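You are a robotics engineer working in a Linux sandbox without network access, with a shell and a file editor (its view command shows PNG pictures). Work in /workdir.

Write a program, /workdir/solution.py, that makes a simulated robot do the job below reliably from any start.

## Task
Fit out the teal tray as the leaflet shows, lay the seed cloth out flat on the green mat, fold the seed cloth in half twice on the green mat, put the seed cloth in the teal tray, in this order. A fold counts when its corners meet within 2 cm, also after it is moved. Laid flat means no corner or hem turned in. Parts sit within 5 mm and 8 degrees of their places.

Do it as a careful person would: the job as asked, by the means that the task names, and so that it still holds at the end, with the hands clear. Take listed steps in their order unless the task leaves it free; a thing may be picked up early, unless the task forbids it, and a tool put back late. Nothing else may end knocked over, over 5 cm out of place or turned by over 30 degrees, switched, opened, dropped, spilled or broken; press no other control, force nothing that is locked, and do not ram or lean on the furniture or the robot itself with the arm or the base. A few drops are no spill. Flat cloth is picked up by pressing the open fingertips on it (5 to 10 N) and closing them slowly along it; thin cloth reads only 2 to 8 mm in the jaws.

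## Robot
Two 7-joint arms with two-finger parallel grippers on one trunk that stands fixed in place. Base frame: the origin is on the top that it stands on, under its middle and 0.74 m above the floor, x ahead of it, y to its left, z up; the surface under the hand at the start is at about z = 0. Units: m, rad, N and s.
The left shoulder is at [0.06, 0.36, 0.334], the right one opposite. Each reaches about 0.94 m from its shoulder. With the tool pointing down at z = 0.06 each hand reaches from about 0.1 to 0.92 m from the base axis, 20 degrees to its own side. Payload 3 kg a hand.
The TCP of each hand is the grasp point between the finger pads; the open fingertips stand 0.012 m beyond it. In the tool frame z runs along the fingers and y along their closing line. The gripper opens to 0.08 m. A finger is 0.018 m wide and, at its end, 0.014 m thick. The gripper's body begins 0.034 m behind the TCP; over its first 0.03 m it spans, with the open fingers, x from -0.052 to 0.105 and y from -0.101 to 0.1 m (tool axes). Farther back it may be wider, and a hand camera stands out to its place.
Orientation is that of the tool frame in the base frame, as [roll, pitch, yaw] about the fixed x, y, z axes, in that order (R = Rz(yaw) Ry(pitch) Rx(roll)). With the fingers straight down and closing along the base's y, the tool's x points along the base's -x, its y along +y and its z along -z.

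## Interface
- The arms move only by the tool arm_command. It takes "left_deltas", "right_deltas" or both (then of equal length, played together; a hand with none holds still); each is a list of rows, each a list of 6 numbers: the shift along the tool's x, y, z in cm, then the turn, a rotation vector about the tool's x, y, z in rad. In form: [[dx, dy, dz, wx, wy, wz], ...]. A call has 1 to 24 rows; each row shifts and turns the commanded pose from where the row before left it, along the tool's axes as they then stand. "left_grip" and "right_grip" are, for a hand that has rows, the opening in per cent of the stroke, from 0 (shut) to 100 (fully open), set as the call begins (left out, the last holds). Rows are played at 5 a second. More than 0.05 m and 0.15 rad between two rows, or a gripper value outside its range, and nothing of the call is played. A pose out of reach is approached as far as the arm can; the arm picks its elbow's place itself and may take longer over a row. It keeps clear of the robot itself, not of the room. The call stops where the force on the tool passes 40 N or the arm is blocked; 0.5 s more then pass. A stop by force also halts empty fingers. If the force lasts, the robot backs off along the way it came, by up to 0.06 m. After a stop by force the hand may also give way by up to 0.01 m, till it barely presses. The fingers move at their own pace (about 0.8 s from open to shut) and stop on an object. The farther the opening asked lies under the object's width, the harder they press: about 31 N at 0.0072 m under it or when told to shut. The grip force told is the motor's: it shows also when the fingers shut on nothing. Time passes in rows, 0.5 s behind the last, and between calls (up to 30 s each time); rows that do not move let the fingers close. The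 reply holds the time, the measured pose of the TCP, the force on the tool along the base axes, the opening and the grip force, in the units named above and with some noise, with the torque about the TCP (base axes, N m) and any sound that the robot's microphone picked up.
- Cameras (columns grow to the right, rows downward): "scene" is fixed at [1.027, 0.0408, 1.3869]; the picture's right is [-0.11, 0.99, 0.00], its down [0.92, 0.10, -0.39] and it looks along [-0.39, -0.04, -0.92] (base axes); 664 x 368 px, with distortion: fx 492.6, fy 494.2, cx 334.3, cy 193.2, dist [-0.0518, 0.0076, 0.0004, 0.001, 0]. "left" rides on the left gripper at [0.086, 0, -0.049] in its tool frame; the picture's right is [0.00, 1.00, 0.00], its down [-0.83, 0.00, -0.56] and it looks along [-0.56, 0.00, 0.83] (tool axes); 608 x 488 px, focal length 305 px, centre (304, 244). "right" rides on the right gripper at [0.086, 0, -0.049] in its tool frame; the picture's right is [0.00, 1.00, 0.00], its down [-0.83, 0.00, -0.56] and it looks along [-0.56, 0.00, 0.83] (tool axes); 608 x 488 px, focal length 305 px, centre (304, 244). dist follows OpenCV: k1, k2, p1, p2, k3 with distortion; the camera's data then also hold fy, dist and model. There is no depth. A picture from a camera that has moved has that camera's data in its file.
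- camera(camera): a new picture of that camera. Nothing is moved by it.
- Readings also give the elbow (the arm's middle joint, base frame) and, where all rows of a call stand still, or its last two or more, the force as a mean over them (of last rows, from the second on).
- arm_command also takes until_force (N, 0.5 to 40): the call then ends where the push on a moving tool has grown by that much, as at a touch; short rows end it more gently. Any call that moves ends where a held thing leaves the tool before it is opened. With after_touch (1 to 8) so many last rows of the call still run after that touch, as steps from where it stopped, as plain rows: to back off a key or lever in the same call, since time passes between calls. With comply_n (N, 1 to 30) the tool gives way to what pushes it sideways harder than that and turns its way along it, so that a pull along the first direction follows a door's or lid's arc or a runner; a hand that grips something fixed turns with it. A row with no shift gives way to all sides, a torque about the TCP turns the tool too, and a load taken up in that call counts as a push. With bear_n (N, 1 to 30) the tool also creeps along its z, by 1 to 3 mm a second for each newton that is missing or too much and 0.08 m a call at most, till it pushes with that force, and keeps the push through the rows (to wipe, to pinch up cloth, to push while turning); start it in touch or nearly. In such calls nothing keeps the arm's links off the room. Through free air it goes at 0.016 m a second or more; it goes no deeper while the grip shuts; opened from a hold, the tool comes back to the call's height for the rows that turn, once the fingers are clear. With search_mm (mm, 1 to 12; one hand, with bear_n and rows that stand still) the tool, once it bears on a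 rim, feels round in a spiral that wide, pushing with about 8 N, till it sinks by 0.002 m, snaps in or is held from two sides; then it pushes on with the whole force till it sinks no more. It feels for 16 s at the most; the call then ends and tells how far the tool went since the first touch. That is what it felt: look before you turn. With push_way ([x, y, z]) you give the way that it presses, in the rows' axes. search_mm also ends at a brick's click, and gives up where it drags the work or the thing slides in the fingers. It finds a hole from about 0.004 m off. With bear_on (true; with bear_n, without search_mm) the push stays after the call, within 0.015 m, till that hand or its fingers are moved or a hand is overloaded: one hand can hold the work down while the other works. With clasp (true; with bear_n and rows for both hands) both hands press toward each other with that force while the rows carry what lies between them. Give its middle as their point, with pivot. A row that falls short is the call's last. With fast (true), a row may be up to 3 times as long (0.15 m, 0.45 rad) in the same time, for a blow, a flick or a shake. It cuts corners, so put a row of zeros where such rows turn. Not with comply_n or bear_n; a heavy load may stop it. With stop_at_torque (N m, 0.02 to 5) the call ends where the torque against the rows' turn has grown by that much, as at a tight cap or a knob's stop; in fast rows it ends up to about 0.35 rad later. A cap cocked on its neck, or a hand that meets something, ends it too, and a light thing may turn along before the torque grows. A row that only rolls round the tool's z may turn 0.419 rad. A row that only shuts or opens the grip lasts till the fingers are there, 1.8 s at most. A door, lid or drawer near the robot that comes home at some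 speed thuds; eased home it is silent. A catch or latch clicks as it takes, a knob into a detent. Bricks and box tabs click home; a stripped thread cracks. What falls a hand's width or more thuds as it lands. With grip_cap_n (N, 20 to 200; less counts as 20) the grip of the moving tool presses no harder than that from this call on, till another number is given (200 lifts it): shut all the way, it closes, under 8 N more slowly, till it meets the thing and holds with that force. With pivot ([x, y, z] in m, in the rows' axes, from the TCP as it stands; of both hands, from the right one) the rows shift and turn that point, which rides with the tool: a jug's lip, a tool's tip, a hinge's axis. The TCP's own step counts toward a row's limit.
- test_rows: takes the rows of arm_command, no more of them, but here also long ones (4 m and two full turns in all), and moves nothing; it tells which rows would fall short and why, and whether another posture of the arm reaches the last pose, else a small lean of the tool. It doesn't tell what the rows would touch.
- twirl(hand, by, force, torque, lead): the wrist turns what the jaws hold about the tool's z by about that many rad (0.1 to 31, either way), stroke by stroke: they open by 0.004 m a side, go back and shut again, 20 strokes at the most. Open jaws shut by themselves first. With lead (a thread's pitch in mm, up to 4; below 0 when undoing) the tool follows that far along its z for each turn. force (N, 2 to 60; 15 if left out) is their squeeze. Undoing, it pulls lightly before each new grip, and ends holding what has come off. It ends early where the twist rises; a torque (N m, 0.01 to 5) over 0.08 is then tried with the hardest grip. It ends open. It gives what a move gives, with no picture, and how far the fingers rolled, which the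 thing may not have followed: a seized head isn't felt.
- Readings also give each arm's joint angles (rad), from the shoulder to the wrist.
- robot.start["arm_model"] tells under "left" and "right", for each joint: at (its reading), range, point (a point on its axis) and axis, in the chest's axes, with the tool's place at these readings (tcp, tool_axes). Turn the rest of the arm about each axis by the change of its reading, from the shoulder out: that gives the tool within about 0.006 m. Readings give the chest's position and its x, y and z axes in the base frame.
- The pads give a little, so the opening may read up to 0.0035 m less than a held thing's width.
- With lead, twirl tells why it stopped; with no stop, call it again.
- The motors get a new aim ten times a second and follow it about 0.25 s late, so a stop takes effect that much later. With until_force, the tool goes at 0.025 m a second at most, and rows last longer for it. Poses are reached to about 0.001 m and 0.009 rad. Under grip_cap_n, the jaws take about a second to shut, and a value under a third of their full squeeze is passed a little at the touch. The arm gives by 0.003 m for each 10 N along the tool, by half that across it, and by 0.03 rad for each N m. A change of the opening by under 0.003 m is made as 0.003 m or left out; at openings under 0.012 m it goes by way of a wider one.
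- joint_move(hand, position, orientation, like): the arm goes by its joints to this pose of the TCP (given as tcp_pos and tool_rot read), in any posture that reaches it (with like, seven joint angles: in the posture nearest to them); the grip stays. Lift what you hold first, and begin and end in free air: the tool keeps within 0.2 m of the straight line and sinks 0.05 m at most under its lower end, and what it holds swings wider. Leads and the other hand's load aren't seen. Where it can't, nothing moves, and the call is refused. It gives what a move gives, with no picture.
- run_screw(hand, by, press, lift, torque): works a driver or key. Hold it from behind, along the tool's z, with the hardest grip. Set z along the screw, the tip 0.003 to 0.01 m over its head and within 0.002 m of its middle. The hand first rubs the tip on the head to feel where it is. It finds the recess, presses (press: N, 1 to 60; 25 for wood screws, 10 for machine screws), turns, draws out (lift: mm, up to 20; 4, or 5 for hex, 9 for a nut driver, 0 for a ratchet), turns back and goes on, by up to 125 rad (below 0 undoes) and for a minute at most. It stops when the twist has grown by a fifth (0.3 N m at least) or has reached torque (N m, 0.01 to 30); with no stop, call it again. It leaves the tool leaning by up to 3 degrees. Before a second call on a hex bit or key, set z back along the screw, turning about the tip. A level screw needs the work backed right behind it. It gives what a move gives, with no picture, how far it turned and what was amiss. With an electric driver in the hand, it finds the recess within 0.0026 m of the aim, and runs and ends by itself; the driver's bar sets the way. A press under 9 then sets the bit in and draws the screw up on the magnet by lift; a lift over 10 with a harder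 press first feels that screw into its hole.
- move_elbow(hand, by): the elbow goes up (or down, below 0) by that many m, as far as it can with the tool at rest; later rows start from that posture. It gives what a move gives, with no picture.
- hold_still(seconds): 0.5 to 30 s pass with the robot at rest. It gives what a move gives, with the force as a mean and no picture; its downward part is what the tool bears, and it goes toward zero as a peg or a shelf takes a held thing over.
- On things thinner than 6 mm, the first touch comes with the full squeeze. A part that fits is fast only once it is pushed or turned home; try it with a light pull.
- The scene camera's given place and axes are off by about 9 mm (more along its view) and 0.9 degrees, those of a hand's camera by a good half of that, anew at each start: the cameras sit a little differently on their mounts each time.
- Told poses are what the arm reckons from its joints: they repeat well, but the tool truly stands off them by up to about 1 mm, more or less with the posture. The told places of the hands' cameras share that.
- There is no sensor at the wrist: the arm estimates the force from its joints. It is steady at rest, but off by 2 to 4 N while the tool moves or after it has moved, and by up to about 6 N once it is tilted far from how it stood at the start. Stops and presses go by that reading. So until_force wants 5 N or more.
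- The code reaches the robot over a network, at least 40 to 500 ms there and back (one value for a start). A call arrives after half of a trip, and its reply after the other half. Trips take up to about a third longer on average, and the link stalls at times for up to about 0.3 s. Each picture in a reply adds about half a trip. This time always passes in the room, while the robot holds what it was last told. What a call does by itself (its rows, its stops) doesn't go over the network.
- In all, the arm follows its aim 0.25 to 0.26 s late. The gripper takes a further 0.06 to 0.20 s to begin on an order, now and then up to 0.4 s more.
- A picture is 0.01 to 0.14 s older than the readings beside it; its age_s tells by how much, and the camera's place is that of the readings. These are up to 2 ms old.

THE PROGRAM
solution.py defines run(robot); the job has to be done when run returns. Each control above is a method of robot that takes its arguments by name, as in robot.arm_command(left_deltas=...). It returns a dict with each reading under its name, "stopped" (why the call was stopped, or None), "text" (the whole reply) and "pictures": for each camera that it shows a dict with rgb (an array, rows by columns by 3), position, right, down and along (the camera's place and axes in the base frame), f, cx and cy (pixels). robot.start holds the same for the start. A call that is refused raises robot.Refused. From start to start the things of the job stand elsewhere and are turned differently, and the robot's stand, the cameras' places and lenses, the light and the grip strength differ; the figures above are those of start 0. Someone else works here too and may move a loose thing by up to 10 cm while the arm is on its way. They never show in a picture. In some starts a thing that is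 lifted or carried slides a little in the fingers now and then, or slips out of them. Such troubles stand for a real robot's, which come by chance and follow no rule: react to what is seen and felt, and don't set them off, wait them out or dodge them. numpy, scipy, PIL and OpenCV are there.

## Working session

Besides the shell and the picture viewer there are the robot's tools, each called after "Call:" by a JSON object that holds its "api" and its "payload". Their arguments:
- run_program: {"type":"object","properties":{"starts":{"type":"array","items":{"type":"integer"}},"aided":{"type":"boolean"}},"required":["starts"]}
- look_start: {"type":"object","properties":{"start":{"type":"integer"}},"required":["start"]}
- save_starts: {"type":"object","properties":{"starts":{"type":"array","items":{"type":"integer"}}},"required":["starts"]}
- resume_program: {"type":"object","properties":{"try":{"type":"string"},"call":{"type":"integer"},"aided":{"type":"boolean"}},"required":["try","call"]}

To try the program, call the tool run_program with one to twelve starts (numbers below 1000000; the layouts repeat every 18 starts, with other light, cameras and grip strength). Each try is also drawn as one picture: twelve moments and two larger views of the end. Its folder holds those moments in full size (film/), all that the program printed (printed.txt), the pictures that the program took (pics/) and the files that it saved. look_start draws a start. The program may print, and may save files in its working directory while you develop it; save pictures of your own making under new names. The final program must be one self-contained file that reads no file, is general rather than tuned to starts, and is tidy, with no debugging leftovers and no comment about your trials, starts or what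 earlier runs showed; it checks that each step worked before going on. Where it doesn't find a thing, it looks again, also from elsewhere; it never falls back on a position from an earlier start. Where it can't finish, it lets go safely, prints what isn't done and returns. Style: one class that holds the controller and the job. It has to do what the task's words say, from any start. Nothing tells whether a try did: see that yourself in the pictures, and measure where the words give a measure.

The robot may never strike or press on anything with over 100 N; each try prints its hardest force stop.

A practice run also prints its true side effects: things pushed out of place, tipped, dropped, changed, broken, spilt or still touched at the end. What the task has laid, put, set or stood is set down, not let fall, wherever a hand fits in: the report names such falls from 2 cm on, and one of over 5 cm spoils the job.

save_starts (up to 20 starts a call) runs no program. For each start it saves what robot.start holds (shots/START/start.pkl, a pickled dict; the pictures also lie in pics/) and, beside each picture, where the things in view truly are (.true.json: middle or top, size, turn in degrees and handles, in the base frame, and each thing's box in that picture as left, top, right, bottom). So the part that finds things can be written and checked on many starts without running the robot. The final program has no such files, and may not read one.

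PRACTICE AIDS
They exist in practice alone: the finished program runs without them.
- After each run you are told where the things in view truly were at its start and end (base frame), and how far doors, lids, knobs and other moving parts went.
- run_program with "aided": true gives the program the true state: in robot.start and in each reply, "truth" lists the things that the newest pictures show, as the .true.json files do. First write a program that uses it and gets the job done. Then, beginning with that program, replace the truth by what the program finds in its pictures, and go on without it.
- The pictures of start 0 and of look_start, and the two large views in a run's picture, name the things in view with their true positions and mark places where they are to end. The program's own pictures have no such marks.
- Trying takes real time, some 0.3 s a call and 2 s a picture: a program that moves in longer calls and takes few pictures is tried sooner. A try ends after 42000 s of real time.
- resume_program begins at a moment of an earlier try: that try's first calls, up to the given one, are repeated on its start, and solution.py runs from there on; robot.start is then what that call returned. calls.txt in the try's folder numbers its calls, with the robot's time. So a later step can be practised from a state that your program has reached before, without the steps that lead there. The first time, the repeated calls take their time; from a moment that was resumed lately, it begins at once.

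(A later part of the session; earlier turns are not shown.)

View /workdir/v/a.png

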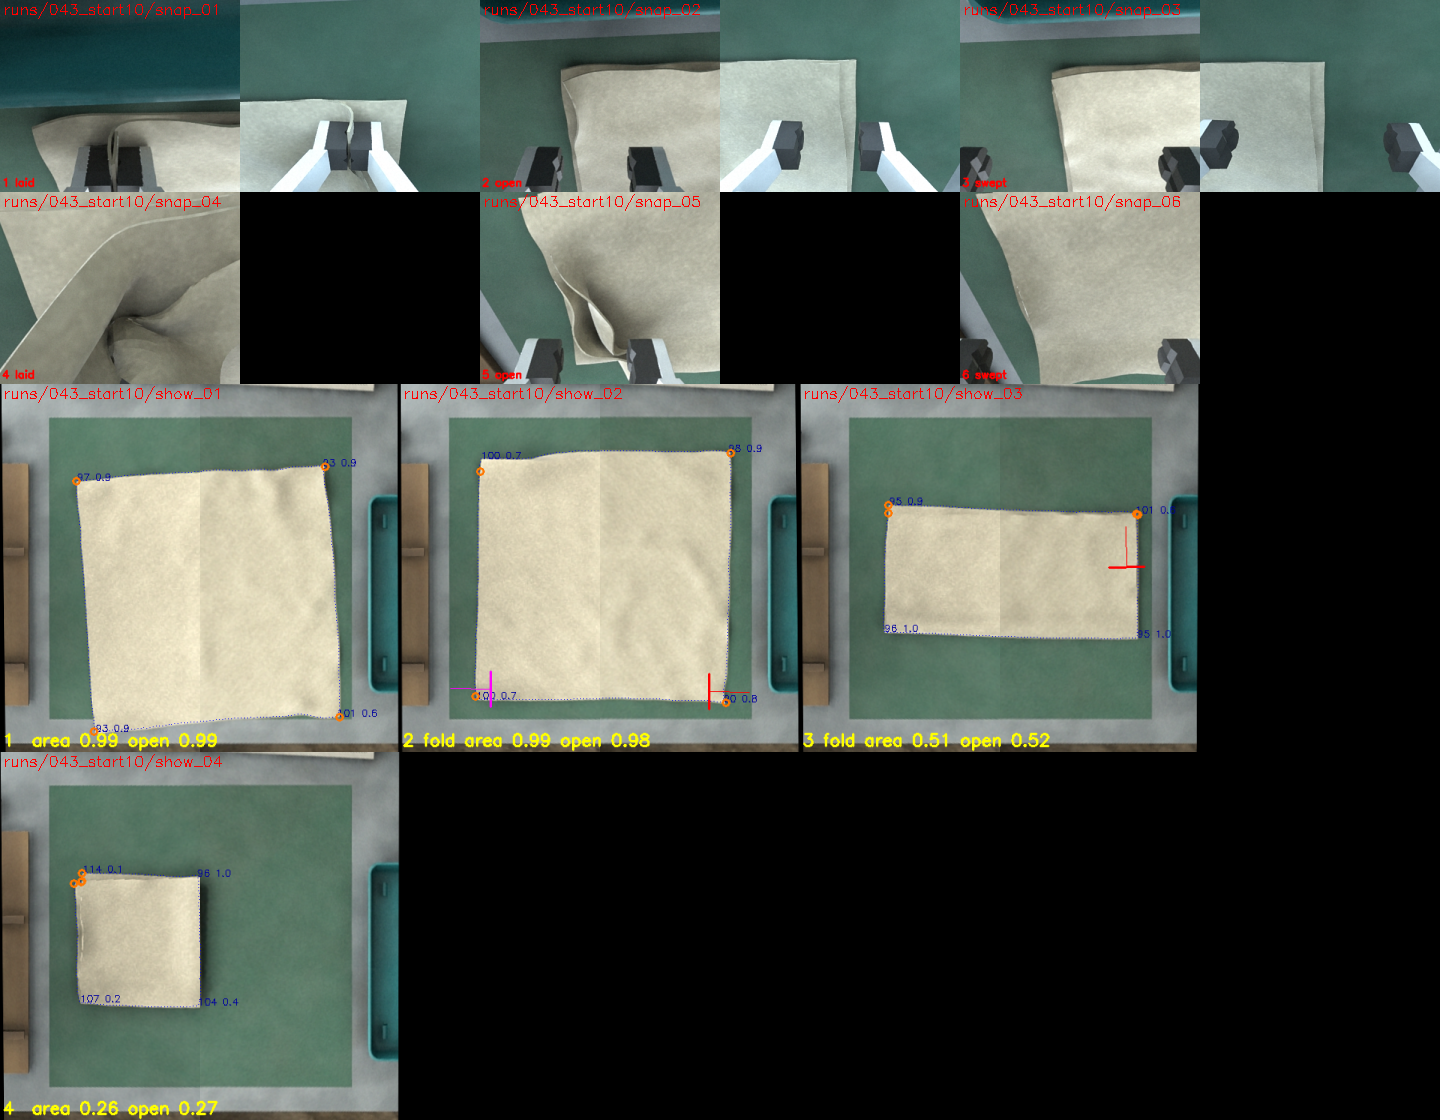

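```bash
cd /workdir; wc -l src/*.py dev/*.py; cat src/a_head.py src/b_vision.py
```

```text
  150 src/a_head.py
  167 src/b_vision.py
  160 src/c_parts_vision.py
  159 src/d_cloth_vision.py
  212 src/e_class.py
  321 src/f_parts.py
  263 src/g_cloth.py
   15 dev/a1.py
   52 dev/base.py
  113 dev/dbg.py
    7 dev/ed.py
   13 dev/mont.py
   25 dev/r_all.py
   16 dev/r_cloth.py
    5 dev/r_flat.py
   13 dev/r_parts.py
   17 dev/t_cal.py
   20 dev/t_cl.py
   18 dev/t_hand.py
   14 dev/t_label.py
   24 dev/t_pair.py
   22 dev/t_parts.py
   13 dev/t_pk.py
   13 dev/t_pk2.py
   16 dev/t_pk3.py
   26 dev/t_size.py
   56 dev/tools.py
 1930 total
"""Fit out the sprouting tray, lay the seed cloth flat, fold it twice and put it in the tray."""
from itertools import combinations, product
from types import SimpleNamespace

import cv2
import numpy as np
from scipy.optimize import least_squares
from scipy.spatial.transform import Rotation

HANDS = ("left", "right")
SIDE = {"left": 1.0, "right": -1.0}
OTHER = {"left": "right", "right": "left"}
UP = np.array([0.0, 0.0, 1.0])

# The hand, in its tool frame (m).
TIP = 0.012
STROKE = 0.08
CAMERA_MOUNT = np.array([0.086, 0.0, -0.049])
FLIP = np.diag([-1.0, 1.0, -1.0])
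HAND_BOXES = (((-0.034, -0.101, -0.12), (0.034, 0.101, -0.034)),
              ((-0.052, -0.025, -0.12), (0.105, 0.025, -0.034)))
REACH = 0.79
SAFE_HEIGHT = 0.17

# The things of the job (m).
CLOTH = 0.313
LAYER = 0.0012
TRAY = np.array([0.229, 0.229, 0.031])
TRAY_FLOOR = 0.004
SLOTS = (0.078, 0.026, -0.026, -0.078)
POCKET = np.array([-0.1218, 0.0])
POCKET_FLOOR = 0.012
POCKET_THROAT = 0.0295
BOARD = np.array([0.3, 0.2, 0.008])
RIBS = (-0.04, 0.1)
HOLDER = np.array([-0.1395, 0.03])
LATH = np.array([0.218, 0.024, 0.012])
PLATE = np.array([0.002, 0.056, 0.032])
STAKE = np.array([0.002, 0.014, 0.05])
PLATE_HEIGHT = STAKE[2] + PLATE[2] / 2

# A pinch across a hem: how far inside it the inner fingertip stands, and the opening (m).
HEM_DEPTH = 0.034
HEM_OPENING = 0.044
# The same for a pinch across the spine of the folded cloth.
SPINE_DEPTH = 0.06
SPINE_OPENING = 0.068
# How far inside a hem the shut fingers stand as they begin to smooth it out.
SWEEP_DEPTH = 0.068

# The mat's colour as log(G/R), log(G/B); every picture is balanced to it.
MAT_CHROMA = np.array([0.27, 0.16])


# ---------------------------------------------------------------- geometry

def unit(v):
    v = np.asarray(v, float)
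    return v / np.maximum(np.linalg.norm(v, axis=-1, keepdims=True), 1e-12)


def wrap(angle, period=2 * np.pi):
    return (angle + period / 2) % period - period / 2


def ramp(values, low, high):
    return np.clip((values - low) / (high - low), 0, 1)


def heading(v):
    return float(np.arctan2(v[1], v[0]))


def way(angle):
    return np.array([np.cos(angle), np.sin(angle)])


def cross(a, b):
    return a[..., 0] * b[..., 1] - a[..., 1] * b[..., 0]


def at(xy, z):
    xy = np.asarray(xy, float)[..., :2]
    return np.concatenate([xy, np.broadcast_to(z, xy.shape[:-1])[..., None]], -1)


def turned(yaw, pitch=0.0, roll=0.0):
    return Rotation.from_euler("xyz", [roll, pitch, yaw]).as_matrix()


def pose(xy, z, yaw, pitch=0.0, roll=0.0):
    """A hand's pose: fingers down, the camera behind them as seen along yaw.

    Pitch swings the fingertips ahead and roll swings them to the left. Yaw is not wrapped.
    """
    return np.array([xy[0], xy[1], z, yaw, pitch, roll], float)


def tool_axes(p):
    return Rotation.from_euler("yxz", [-p[4], p[5], p[3]]).as_matrix() @ FLIP


def raised(p, by):
    return p + [0, 0, by, 0, 0, 0]


def shifted(p, by):
    return p + [by[0], by[1], 0, 0, 0, 0]


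def left_of(v):
    return np.array([-v[1], v[0]])


def beside(place, offset, z):
    """The upright place at an offset in a thing's own level axes."""
    return pose(place[:2] + turned(place[3])[:2, :2] @ offset, z, place[3])


def bringing(held, goal):
    """The hand's pose that has a thing at a goal, given the thing's place in the hand's upright axes."""
    p = pose(goal, goal[2], goal[3] - held[3], held[4] - goal[4], goal[5])
    p[:3] -= tool_axes(p) @ FLIP @ held[:3]
    return p


def camera_pose(xy, z, yaw, pitch=0.0, roll=0.0):
    """The pose that puts a hand's camera at a point."""
    p = pose(xy, z, yaw, pitch, roll)
    p[:3] -= tool_axes(p) @ CAMERA_MOUNT
    return p


def outline(corners, spacing, inset=0.0):
    """Points along a level polygon (anticlockwise), with their tangents and outward normals."""
    points, tangents = [], []
    for a, b in zip(corners, np.roll(corners, -1, 0)):
        length = np.linalg.norm(b - a)
        steps = np.linspace(inset, length - inset, spacing)[:, None]
        points.append(a + steps * unit(b - a))
        tangents.append(np.tile(unit(b - a), (spacing, 1)))
    tangents = np.vstack(tangents)
    return np.vstack(points), tangents, np.cross(tangents, UP)


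def rectangle(centre, yaw, length, width, z=0.0):
    signs = np.array([[-1, -1], [1, -1], [1, 1], [-1, 1]])
    return at(np.asarray(centre)[:2] + (signs * [length / 2, width / 2]) @ turned(yaw)[:2, :2].T, z)


# ---------------------------------------------------------------- pictures

def make_view(picture, hand, opening):
    """A pinhole view: the picture, and its camera's place and axes as the robot tells them."""
    rgb = np.asarray(picture["rgb"], np.float32)
    f, cx, cy = picture["f"], picture["cx"], picture["cy"]
    if picture.get("dist") is not None:
        lens = np.array([[f, 0, cx], [0, picture.get("fy", f), cy], [0, 0, 1.0]])
        ideal = np.array([[f, 0, cx], [0, f, cy], [0, 0, 1.0]])
        rgb = cv2.undistort(rgb, lens, np.asarray(picture["dist"], float), None, ideal)
    axes = Rotation.from_matrix(np.column_stack([picture[k] for k in ("right", "down", "along")]))
    return SimpleNamespace(hand=hand, opening=opening, rgb=rgb, place=np.asarray(picture["position"], float),
                           axes=axes.as_matrix(), f=f, centre=np.array([cx, cy], float))


def remounted(view, offset):
    """The view with its camera shifted and turned in its own axes."""
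    return SimpleNamespace(**{**vars(view), "place": view.place + view.axes @ offset[:3],
                              "axes": view.axes @ Rotation.from_rotvec(offset[3:]).as_matrix()})


def seen_from_hand(view, p):
    """The view in the upright axes of a hand at a pose."""
    axes = tool_axes(p) @ FLIP
    return SimpleNamespace(**{**vars(view), "place": (view.place - p[:3]) @ axes, "axes": axes.T @ view.axes})


def project(view, points):
    local = (np.asarray(points, float) - view.place) @ view.axes
    return view.centre + view.f * local[..., :2] / np.maximum(local[..., 2:], 1e-4)


def on_plane(view, pixels, z=0.0):
    """Where the rays of some pixels meet a level plane."""
    rays = at((np.asarray(pixels, float) - view.centre) / view.f, 1.0) @ view.axes.T
    return view.place + rays * (z - view.place[2]) / np.minimum(rays[..., 2:], -1e-3)


def sample(image, pixels, fill=0.0):
    pixels = np.clip(pixels, -1e4, 1e4).astype(np.float32)
    return cv2.remap(image, pixels[..., 0], pixels[..., 1], cv2.INTER_LINEAR,
                     borderMode=cv2.BORDER_CONSTANT, borderValue=(fill,) * 4)


def chroma(rgb, blur=1.0):
    """log(G/R) and log(G/B): colour without brightness."""
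    logs = np.log(cv2.GaussianBlur(rgb, (0, 0), blur) + 4.0)
    return logs[..., 1] - logs[..., 0], logs[..., 1] - logs[..., 2]


def mat_mask(rgb):
    red, blue = chroma(rgb, 1.5)
    return (red > 0.1) & (red + blue > 0.25) & (red - blue < 0.46)


def finger_mask(view):
    """The part of a hand's picture where its own fingers can be."""
    v, u = np.indices(view.rgb.shape[:2])
    below = (v - view.centre[1]) / view.f
    rise = ramp(below, 0.3, 0.8)
    aside = np.abs(u - view.centre[0]) / view.f * (0.095 - 0.045 * rise) - view.opening / 2
    return (below > 0.22) & (aside > -0.017) & (aside < 0.022 + 0.008 * rise)


def table_grid(low, high, pitch):
    """The places of the cells of a map of the table."""
    axes = [np.arange(a, b, pitch) for a, b in zip(low, high)]
    return np.stack(np.meshgrid(*axes, indexing="ij"), -1)


def contour_of(mask, grid):
    """The outline of a map's largest patch, in metres, or None."""
    found = cv2.findContours(mask.astype(np.uint8), cv2.RETR_EXTERNAL, cv2.CHAIN_APPROX_NONE)[0]
    if not found:
        return None
    cells = max(found, key=cv2.contourArea)[:, 0]
    return grid[cells[:, 1], cells[:, 0]]


def area_of(polygon):
    return 0.5 * float(cross(polygon, np.roll(polygon, -1, 0)).sum())


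def find_edges(view, image, points, tangents, outward, reach, least):
    """Look across a model's edges for the steepest outward fall of an image (NaN is unseen).

    Returns the pixels found, the edges' normals in the picture, which points found one and which are in view.
    """
    pixels = project(view, points)
    along = unit(project(view, points + 1e-3 * tangents) - pixels)
    normals = along[:, ::-1] * [1, -1]
    normals *= np.sign(((project(view, points + 1e-3 * outward) - pixels) * normals).sum(1))[:, None]
    steps = np.arange(-reach - 2, reach + 2.01, 0.5)
    line = pixels[:, None] + steps[:, None] * normals[:, None]
    profile = np.mean([sample(image, line + k * along[:, None], np.nan) for k in (-2, -1, 0, 1, 2)], 0)
    seen = np.isfinite(profile).all(1)
    profile = cv2.GaussianBlur(np.nan_to_num(profile), (7, 1), 1.2, borderType=cv2.BORDER_REPLICATE)
    fall = profile[:, :-6] - profile[:, 6:]
    best = fall[:, 1:-1].argmax(1) + 1
    before, peak, after = (fall[np.arange(len(best)), best + k] for k in (-1, 0, 1))
    shift = np.clip(0.5 * (before - after) / np.minimum(before - 2 * peak + after, -1e-9), -1, 1)
    found = seen & (peak > least) & (peak >= np.maximum(before, after))
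    return pixels + (steps[best + 3] + 0.5 * shift)[:, None] * normals, normals, found, seen


def fit_edges(model, params, guess, slack, images, reach, least):
    """One round of fitting a model's edges to pictures, looking so many pixels to either side.

    model(params) lists (view, points, tangents, outward) for each image; slack is how far each
    parameter may well be from the guess. Returns the parameters and the share of edge that fits.
    """
    hits = [find_edges(view, image, *edges, reach, least) for (view, *edges), image in zip(model(params), images)]

    def misses(trial):
        return np.concatenate([((project(view, points) - pixels) * normals).sum(1)[found]
                               for (view, points, *_), (pixels, normals, found, _) in zip(model(trial), hits)])

    params = least_squares(lambda trial: np.append(misses(trial), (trial - guess) / slack), params,
                           x_scale=slack, loss="cauchy", f_scale=max(0.5, reach / 4), max_nfev=25).x
    return params, np.sum(np.abs(misses(params)) < 1.2) / max(20, sum(seen.sum() for *_, seen in hits))


def hide_fingers(view, image):
    return np.where(finger_mask(view), np.nan, image).astype(np.float32)


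# ---------------------------------------------------------------- the mat and the cameras' mounts

def locate_mat(views):
    """The mat's middle, turn and size, roughly, or None."""
    grid = table_grid((0.15, -0.6), (0.9, 0.6), 0.003)
    green = np.any([sample(mat_mask(v.rgb).astype(np.float32), project(v, at(grid, 0.0))) > 0.5 for v in views], 0)
    edge = contour_of(cv2.morphologyEx(green.astype(np.uint8), cv2.MORPH_OPEN, np.ones((7, 7))), grid)
    if edge is None or abs(area_of(edge)) < 0.06:
        return None
    centre, size, degrees = cv2.minAreaRect(edge.astype(np.float32))
    return np.array([*centre, wrap(np.radians(degrees), np.pi / 2), np.mean(size)])


def calibrate(views, mat):
    """Find the mat and how each hand's camera truly sits, from views of the mat's edges."""
    gains = {}
    for hand in HANDS:
        green = np.vstack([v.rgb[mat_mask(v.rgb)] for v in views if v.hand == hand])
        logs = np.log(np.median(green, 0) + 4.0)
        red, blue = logs[1] - logs[[0, 2]] - MAT_CHROMA
        gains[hand] = np.exp([red, 0.0, blue]).astype(np.float32)
    images = []
    for view in views:
        rgb = view.rgb * gains[view.hand]
        red, blue = chroma(rgb)
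        greenness = (rgb[..., 1] - 0.5 * (rgb[..., 0] + rgb[..., 2])) / np.median(rgb[mat_mask(rgb)][:, 1])
        other = cv2.dilate(((red > 0.5) | (red < -0.13)).astype(np.uint8), np.ones((3, 3))) > 0
        images.append(hide_fingers(view, np.where(other, np.nan, greenness)))

    def model(params):
        edges = outline(rectangle(params[12:14], params[14], params[15], params[16]), 40, 0.01)
        mounts = dict(zip(HANDS, params[:12].reshape(2, 6)))
        return [(remounted(view, mounts[view.hand]), *edges) for view in views]

    params = guess = np.array([0.0] * 12 + [*mat, mat[3]])
    for reach in (16, 8, 3, 2):
        params, share = fit_edges(model, params, guess, ([0.006] * 3 + [0.012] * 3) * 2 + [0.05] * 5, images, reach, 0.05)
    mounts = dict(zip(HANDS, params[:12].reshape(2, 6)))
    return gains, mounts, np.append(params[12:15], params[15:].mean()), share
```

```bash
cd /workdir; cat src/d_cloth_vision.py src/e_class.py
```

```text
# ---------------------------------------------------------------- the cloth

def pale_mask(rgb):
    """Cream cloth and paper, as against the grey table, the mat, wood and the tray."""
    red, blue = chroma(rgb, 1.0)
    bright = cv2.GaussianBlur(rgb, (0, 0), 1.0).min(-1) > 232
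    return (bright | ((blue - red > 0.07) & (blue - red < 0.34))) & (red < 0.08)


def locate_leaflet(views, mat):
    """The line of the leaflet's foot, as its outward normal and its distance along that, or None."""
    grid = table_grid(mat[:2] + [-0.36, -0.26], mat[:2] + [-0.08, 0.26], 0.002)
    falls = []
    for view in views:
        light = hide_fingers(view, np.log(cv2.GaussianBlur(view.rgb[..., 0], (0, 0), 1.0) + 4))
        light = sample(light, project(view, at(grid, 0.0)), np.nan)
        falls.append(np.clip((light[:-4] - light[4:]) / 0.15, -1, 1))
    fall = np.nan_to_num(np.fmin.reduce(falls))
    points = grid[2:-2]
    off_mat_edge = np.abs((points - mat[:2]) @ way(mat[2]) + mat[3] / 2) > 0.007
    points, fall = points[(fall > 0.3) & off_mat_edge], fall[(fall > 0.3) & off_mat_edge]
    lines = []
    for angle in np.radians(np.arange(-35, 35.1, 0.5)):
        votes = np.convolve(np.histogram(points @ way(angle), 250, (0.1, 0.6), weights=fall)[0], np.ones(4), "same")
        lines.append((votes.max(), angle, 0.104 + 0.002 * votes.argmax()))
    votes, angle, depth = max(lines)
    return SimpleNamespace(normal=way(angle), depth=depth) if votes > 200 else None


def cloth_outline(views, mat, leaflet, beyond=None):
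    """The outline of the cloth on the table, anticlockwise in 2 mm steps, or None.

    With beyond, a point and a direction, only the part that lies ahead of that point counts.
    """
    grid = table_grid(mat[:2] - [0.26, 0.32], mat[:2] + [0.22, 0.32], 0.001)
    on_mat = np.abs((grid - mat[:2]) @ turned(mat[2])[:2, :2]).max(-1) < mat[3] / 2 - 0.003
    maps = []
    for view in views:
        pixels = project(view, at(grid, 0.002))
        smooth = cv2.GaussianBlur(view.rgb, (0, 0), 0.7)
        redness = hide_fingers(view, (smooth[..., 0] + 4) / (smooth[..., 1] + 4))
        over_mat = np.clip((sample(redness, pixels, np.nan) - 0.80) / 0.24, 0, 1)
        over_table = sample(hide_fingers(view, pale_mask(view.rgb)), pixels, np.nan)
        maps.append(np.where(on_mat, over_mat, over_table))
    maps = np.array(maps)
    cloth = (np.nan_to_num(maps, nan=1.0).min(0) > 0.5) & np.isfinite(maps).any(0)
    if leaflet is not None:
        cloth &= grid @ leaflet.normal > leaflet.depth + 0.004
    if beyond is not None:
        cloth &= (grid - beyond[0]) @ beyond[1] > 0
    cloth = cv2.morphologyEx(cloth.astype(np.uint8), cv2.MORPH_CLOSE, np.ones((3, 3)))
    cloth = cv2.morphologyEx(cloth, cv2.MORPH_OPEN, np.ones((4, 4)), anchor=(1, 1))
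    count, labels = cv2.connectedComponents(cloth)
    if count < 2:
        return None
    edge = contour_of(labels == 1 + np.bincount(labels[on_mat], minlength=count)[1:].argmax(), grid)
    if abs(area_of(edge)) < 0.002:
        return None
    edge = edge if area_of(edge) > 0 else edge[::-1]
    edge = np.mean([np.roll(edge, k, 0) for k in (-1, 0, 1)], 0)
    run = np.append(0, np.cumsum(np.linalg.norm(np.roll(edge, -1, 0) - edge, axis=1)))
    steps = np.linspace(0, run[-1], round(run[-1] / 0.002), endpoint=False)
    return np.column_stack([np.interp(steps, run, np.append(edge[:, k], edge[0, k])) for k in (0, 1)])


def inner_angles(edge, span):
    ahead, behind = np.roll(edge, -span, 0) - edge, np.roll(edge, span, 0) - edge
    return np.degrees(np.arctan2(cross(ahead, behind), (ahead * behind).sum(1)) % (2 * np.pi))


def cloth_tips(edge):
    """The outline's pointed places, each with how much it looks like a free corner of the cloth."""
    fine, coarse = inner_angles(edge, 8), inner_angles(edge, 17)
    mean = 0.6 * fine + 0.4 * coarse
    lowest = np.min([np.roll(mean, k) for k in range(-9, 10)], 0)
    tips = []
    for k in np.flatnonzero((mean <= lowest) & (mean < 158)):
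        inward = unit(unit(edge[(k + 14) % len(edge)] - edge[k]) + unit(edge[k - 14] - edge[k]))
        square = np.exp(-((fine[k] - 96) / 16) ** 2 - ((coarse[k] - 92) / 13) ** 2)
        sharp = 0.45 / (1 + np.exp((min(fine[k], coarse[k]) - 100) / 8))
        tips.append(SimpleNamespace(index=k, point=edge[k], inward=inward, angle=mean[k],
                                    corner=max(square, sharp, 0.03)))
    return tips


def hem_between(edge, a, b):
    """How far the outline strays from the straight line between two of its tips."""
    if (b.index - a.index) % len(edge) > len(edge) / 2:
        a, b = b, a
    part = np.roll(edge, -a.index, 0)[:(b.index - a.index) % len(edge) + 1]
    return np.abs(cross(unit(b.point - a.point), part - a.point)).max()




def four_corners(edge):
    """The corners of a roughly rectangular outline, anticlockwise."""
    turn = np.radians(cv2.minAreaRect(edge.astype(np.float32))[2])
    return np.array([edge[np.argmax(edge @ way(turn + (k + 0.5) * np.pi / 2))] for k in range(4)])


def shape_of(edge):
    """An outline as a quadrangle: its sides, its bluntest corner and its deepest dent."""
    corners = four_corners(edge)
    sides = np.roll(corners, -1, 0) - corners
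    inside = np.min([cross(unit(side), edge - corner) for corner, side in zip(corners, sides)], 0)
    angles = inner_angles(edge, 8)[[np.argmin(np.linalg.norm(edge - corner, axis=1)) for corner in corners]]
    return SimpleNamespace(corners=corners, sides=np.linalg.norm(sides, axis=1), bluntest=angles.max(),
                           dent=inside.max(), bulge=-inside.min(), area=area_of(edge) / CLOTH ** 2)


def lies_flat(edge):
    shape = shape_of(edge)
    return shape.area > 0.94 and shape.sides.min() > 0.955 * CLOTH and shape.bluntest < 120 and shape.dent < 0.012


def end_of(corners, direction):
    """The two corners that lie farthest in a direction, the left one first."""
    pair = corners[np.argsort(corners @ direction)[2:]]
    return pair[np.argsort(-pair @ left_of(direction))]


def hem_of(corners, facing):
    """The side of a quadrangle that faces about one way: its middle, its length and the way it truly faces."""
    left, right = end_of(corners, way(facing))
    return SimpleNamespace(middle=(left + right) / 2, length=np.linalg.norm(left - right),
                           facing=facing + wrap(heading(left - right) - np.pi / 2 - facing))


def chord(edge, point, direction):
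    """How far the cloth reaches from a point of its outline, up to 6 cm."""
    polygon = edge.astype(np.float32)
    return next((d for d in np.arange(0.008, 0.06, 0.002)
                 if cv2.pointPolygonTest(polygon, tuple(map(float, point + d * direction)), False) < 0), 0.06)


def pair_worth(edge, a, b, held):
    """How much stretching the cloth between two tips promises, given where it was last let go.

    The best is two neighbouring corners, the next best a corner and a far point of its hem. The
    tip that trailed last is a corner, and the line to it from a single held point a diagonal.
    """
    span = np.linalg.norm(a.point - b.point)
    if not 0.13 < span < 1.07 * CLOTH:
        return 0.0
    corner, was_held, aside = [a.corner, b.corner], [False, False], 1.0
    if len(held):
        away = np.linalg.norm(edge - held[0], axis=1) if len(held) == 1 else np.abs(cross(unit(held[0] - held[1]), edge - held[1]))
        for k, tip in enumerate((a, b)):
            trailing = np.clip(1 - (away.max() - away[tip.index]) / 0.06, 0, 1)
            was_held[k] = away[tip.index] < 0.045
            corner[k] = 0.6 * corner[k] if was_held[k] else max(corner[k], 0.9 * trailing * (tip.angle < 125))
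        if len(held) == 1:
            axis = unit(edge[away.argmax()] - held[0])
            aside = np.clip(max(abs(cross(axis, tip.point - held[0])) for tip in (a, b)) / 0.08, 0.1, 1)
    straight = np.exp(-(hem_between(edge, a, b) / 0.018) ** 2)
    neighbours = corner[0] * corner[1] * np.exp(-((span - CLOTH) / 0.05) ** 2)
    worth = min(span / CLOTH, 1) * (0.25 + max(corner)) * (0.55 + 0.45 * straight) + neighbours + 0.3 * min(corner)
    return worth * aside * (0.3 if all(was_held) else 1.0)
# ---------------------------------------------------------------- room for the hands

def hand_points(p):
    """Points on the hand's body and camera at a pose."""
    local = [np.array(list(product(*(np.linspace(a, b, n) for a, b, n in zip(low, high, counts)))))
             for (low, high), counts in zip(HAND_BOXES, ((3, 9, 3), (7, 3, 3)))]
    return p[:3] + np.vstack(local) @ tool_axes(p).T


def finger_points(p, opening):
    """Points on the ends of the two fingers at a pose."""
    spans = [sign * (opening / 2 + thick) for sign in (-1, 1) for thick in (0.0, 0.007, 0.014)]
    return p[:3] + np.array(list(product((-0.009, 0.0, 0.009), spans, (TIP,)))) @ tool_axes(p).T


def beyond_box(points, place, size):
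    """Roughly how far points are beside an upright box."""
    return (np.abs((points[:, :2] - place[:2]) @ turned(place[3])[:2, :2]) - np.array(size[:2]) / 2).max(1)


def shoulder(hand):
    return np.array([0.06, 0.36 * SIDE[hand]])


def arm_of(hand, p):
    """From the shoulder to the wrist, as seen from above."""
    return p[:2] - 0.3 * tool_axes(p)[:2, 2] - shoulder(hand)


def in_reach(hand, p, margin=0.3):
    """Whether the wrist gets to a pose, and the last joint is in range there."""
    arm = arm_of(hand, p)
    twist = SIDE[hand] * (p[3] - heading(arm))
    return 0.27 < np.linalg.norm(arm) < REACH and -3.64 + margin < twist < 2.07 - margin


def gap_between(left, right):
    """Roughly the least room between the two hands and forearms."""
    hands, arms = [], []
    for hand, p in zip(HANDS, (left, right)):
        hands.append(hand_points(p))
        wrist = p[:3] - 0.31 * tool_axes(p)[:, 2]
        back = shoulder(hand) - wrist[:2]
        rise = np.interp(np.linalg.norm(back), (0.35, 0.6, 0.8), (1.3, 0.6, 0.15))
        forearm = [wrist + at(unit(back) * d, rise * max(d - 0.09, 0.0)) for d in np.linspace(0, 0.33, 12)]
        arms.append(np.vstack([np.linspace(p[:3] - 0.13 * tool_axes(p)[:, 2], wrist, 7), forearm]))

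    def least(a, b):
        return np.linalg.norm(a[:, None] - b, axis=-1).min()

    return min(least(*hands) - 0.005, least(*arms) - 0.115,
               least(hands[0], arms[1]) - 0.06, least(hands[1], arms[0]) - 0.06)


def hem_grip(hem, inward, yaw, depth=HEM_DEPTH, opening=HEM_OPENING, thickness=0.0):
    """A pinch across a hem: one fingertip stays on the cloth while the other scrapes the hem up to it."""
    roll = thickness / (opening + 0.014) * np.sign(cross(way(yaw), inward))
    return SimpleNamespace(pose=pose(hem + (depth - opening / 2) * inward, TIP + 0.01, yaw, 0.0, roll),
                           opening=opening, follow=opening / 2 * inward)


def plain_grip(point, yaw, opening, pitch=0.0):
    """A pinch that gathers the cloth from both sides."""
    return SimpleNamespace(pose=pose(point, TIP + 0.01, yaw, pitch), opening=opening, follow=np.zeros(2))


def stroke_to(hem, outward, yaw, depth=SWEEP_DEPTH):
    """A stroke out over a hem, with the inner fingertip a little lower than the outer one."""
    return SimpleNamespace(pose=pose(hem - depth * outward, TIP + 0.012, yaw, 0.0, 0.02 * np.sign(cross(way(yaw), outward))),
                           opening=STROKE, follow=STROKE / 2 * outward)


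class Trouble(Exception):
    """A step of the job did not work."""


class Slip(Trouble):
    """A hand lost what it held."""


class SproutingTrayJob:
    """The controller and the job."""

    def __init__(self, robot):
        self.robot = robot
        self.state = robot.start
        self.aim = {hand: np.zeros(6) for hand in HANDS}
        self.aim = {hand: self.measured(hand) for hand in HANDS}
        self.gains = {hand: np.ones(3, np.float32) for hand in HANDS}
        self.mounts = {hand: np.zeros(6) for hand in HANDS}
        self.mat = self.leaflet = self.tray = self.board = self.label = self.clearance = None
        self.laths = []
        self.misses = []

    # ------------------------------------------------------------ motion

    def measured(self, hand):
        axes = Rotation.from_euler("xyz", self.state[hand + "_tool_rot"]).as_matrix()
        pitch, roll, yaw = Rotation.from_matrix(axes @ FLIP).as_euler("yxz")
        p = self.state[hand + "_tcp_pos"]
        return pose(p, p[2], self.aim[hand][3] + wrap(yaw - self.aim[hand][3]), -pitch, roll)

    def width(self, hand):
        return self.state[hand + "_gripper_width"]

    def force(self, hand):
        return np.array(self.state.get(hand + "_mean force", self.state[hand + "_force"]))

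    def move(self, paths, step=0.045, opening=None, rest=0, **options):
        """Move hands together through their poses; returns why they were stopped, if they were."""
        paths = {hand: np.vstack([self.aim[hand], path]) for hand, path in paths.items()}
        poses = {hand: [path[0]] for hand, path in paths.items()}
        for leg in range(1, len(next(iter(paths.values())))):
            spans = [path[leg] - path[leg - 1] for path in paths.values()]
            count = max(max(np.linalg.norm(s[:3]) / step, np.hypot(s[3], np.hypot(s[4], s[5])) / 0.125) for s in spans)
            for hand, path in paths.items():
                poses[hand] += list(np.linspace(path[leg - 1], path[leg], max(1, int(np.ceil(count))) + 1)[1:])
        rows = {hand: [self.row(a, b) for a, b in zip(line, line[1:])] + [[0.0] * 6] * rest
                for hand, line in poses.items()}
        if opening is not None:
            options.update({hand + "_grip": float(np.clip(100 * opening / STROKE, 0, 100)) for hand in paths})
        for first in range(0, len(next(iter(rows.values()))), 24):
            self.state = self.robot.arm_command(**{hand + "_deltas": line[first:first + 24]
                                                   for hand, line in rows.items()}, **options)
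            for hand, line in poses.items():
                self.aim[hand] = line[min(first + 24, len(line) - 1)]
                reached = self.measured(hand)
                if self.state["stopped"] or "bear_n" in options or np.linalg.norm((reached - self.aim[hand])[:3]) > 0.008:
                    self.aim[hand] = reached
            if self.state["stopped"]:
                break
        return self.state["stopped"]

    @staticmethod
    def row(start, end):
        axes = tool_axes(start)
        turn = Rotation.from_matrix(axes.T @ tool_axes(end)).as_rotvec()
        return [float(v) for v in (*(100 * (end - start)[:3] @ axes), *turn)]

    def holds(self, hand):
        return self.width(hand) > 0.0008

    def carry(self, paths, **options):
        """Move hands that hold something, and go no further if they lose it or are stopped."""
        stopped = self.move(paths, **options)
        if not all(self.holds(hand) for hand in paths):
            raise Slip("what was held slipped from the fingers")
        if stopped and "until_force" not in options:
            raise Trouble(stopped)

    def stay(self, hands, rows=1, **options):
        return self.move({hand: self.aim[hand] for hand in hands}, rest=rows - 1, **options)

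    def unwind(self):
        """Bring raised arms that have wound themselves round at the shoulder back to their plain posture."""
        for hand, p in self.aim.items():
            if abs(self.state[hand + "_joint angles"][2]) > 0.55 and p[2] > 0.16:
                out = SIDE[hand] * heading(arm_of(hand, p))
                try:
                    self.state = self.robot.joint_move(
                        hand=hand, position=p[:3].tolist(), like=[-out, 0.0, 0.0, 2.2, 0.0, 1.0, SIDE[hand] * p[3] - out],
                        orientation=Rotation.from_matrix(tool_axes(p)).as_euler("xyz").tolist())
                except self.robot.Refused:
                    continue

    def look(self, hand):
        return self.corrected(make_view(self.robot.camera(camera=hand)["pictures"][hand], hand, self.width(hand)))

    def corrected(self, view):
        view.rgb = np.where(view.rgb.min(-1, keepdims=True) > 250, view.rgb, view.rgb * self.gains[view.hand])
        return remounted(view, self.mounts[view.hand])

    def boxes(self, skip=None):
        """The rigid things on the table, as places and sizes of boxes that stand on it."""
        boxes = [(lath, (*LATH[:2], lath_ends(lath)[:, 2].max() + LATH[2] / 2)) for lath in self.laths if lath is not skip]
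        if self.board is not None:
            boxes += [(self.board, BOARD)] + [(beside(self.board, (x, 0.0), 0.0), (0.008, BOARD[1], 0.016)) for x in RIBS]
        if self.tray is not None:
            boxes += [(self.tray, (*TRAY[:2], TRAY_FLOOR)), (beside(self.tray, POCKET, 0.0), (0.014, 0.026, 0.034))]
            for sign in (-1, 1):
                boxes += [(beside(self.tray, (0.113 * sign, 0.0), 0.0), (0.004, *TRAY[1:])),
                          (beside(self.tray, (0.0, 0.113 * sign), 0.0), (TRAY[0], 0.004, TRAY[2]))]
        if self.label is not None and self.label is not skip:
            boxes.append((self.label, (0.01, PLATE[1], self.label[2] + PLATE[2] / 2)))
        return boxes

    def room_at(self, p, opening=None, skip=None):
        """The least room between a hand and the rigid things; its fingers count if an opening is given."""
        points = hand_points(p) if opening is None else np.vstack([hand_points(p), finger_points(p, opening)])
        rooms = [points[:, 1].min() - (self.mat[1] - 0.65)]
        if self.leaflet is not None:
            ahead = points[:, :2] @ self.leaflet.normal - self.leaflet.depth + 0.48 * points[:, 2]
            aside = np.abs(points[:, 1] - self.mat[1]) - 0.28
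            rooms.append(np.max([0.9 * ahead, aside, points[:, 2] - 0.27], 0).min())
        rooms += [np.maximum(beyond_box(points, place, size), points[:, 2] - size[2]).min() for place, size in self.boxes(skip)]
        return min(rooms)

    # ------------------------------------------------------------ finding the way about

    def survey(self):
        """Find the mat, and calibrate both cameras on its edges."""
        self.move({hand: camera_pose((0.44, 0.24 * SIDE[hand]), 0.40, 0.0, -0.3) for hand in HANDS}, opening=STROKE)
        views = [self.look(hand) for hand in HANDS]
        mat = locate_mat(views)
        if mat is None:
            raise Trouble("the green mat was not found")
        for ahead, aside, z, yaw in ((0.0, 0.26, 0.27, 1.57), (0.15, 0.2, 0.32, 2.6)):
            self.move({hand: camera_pose(mat[:2] + [ahead, aside * SIDE[hand]], z, -yaw * SIDE[hand], -0.1)
                       for hand in HANDS})
            views += [self.look(hand) for hand in HANDS]
        self.gains, self.mounts, self.mat, share = calibrate(views, mat)
```

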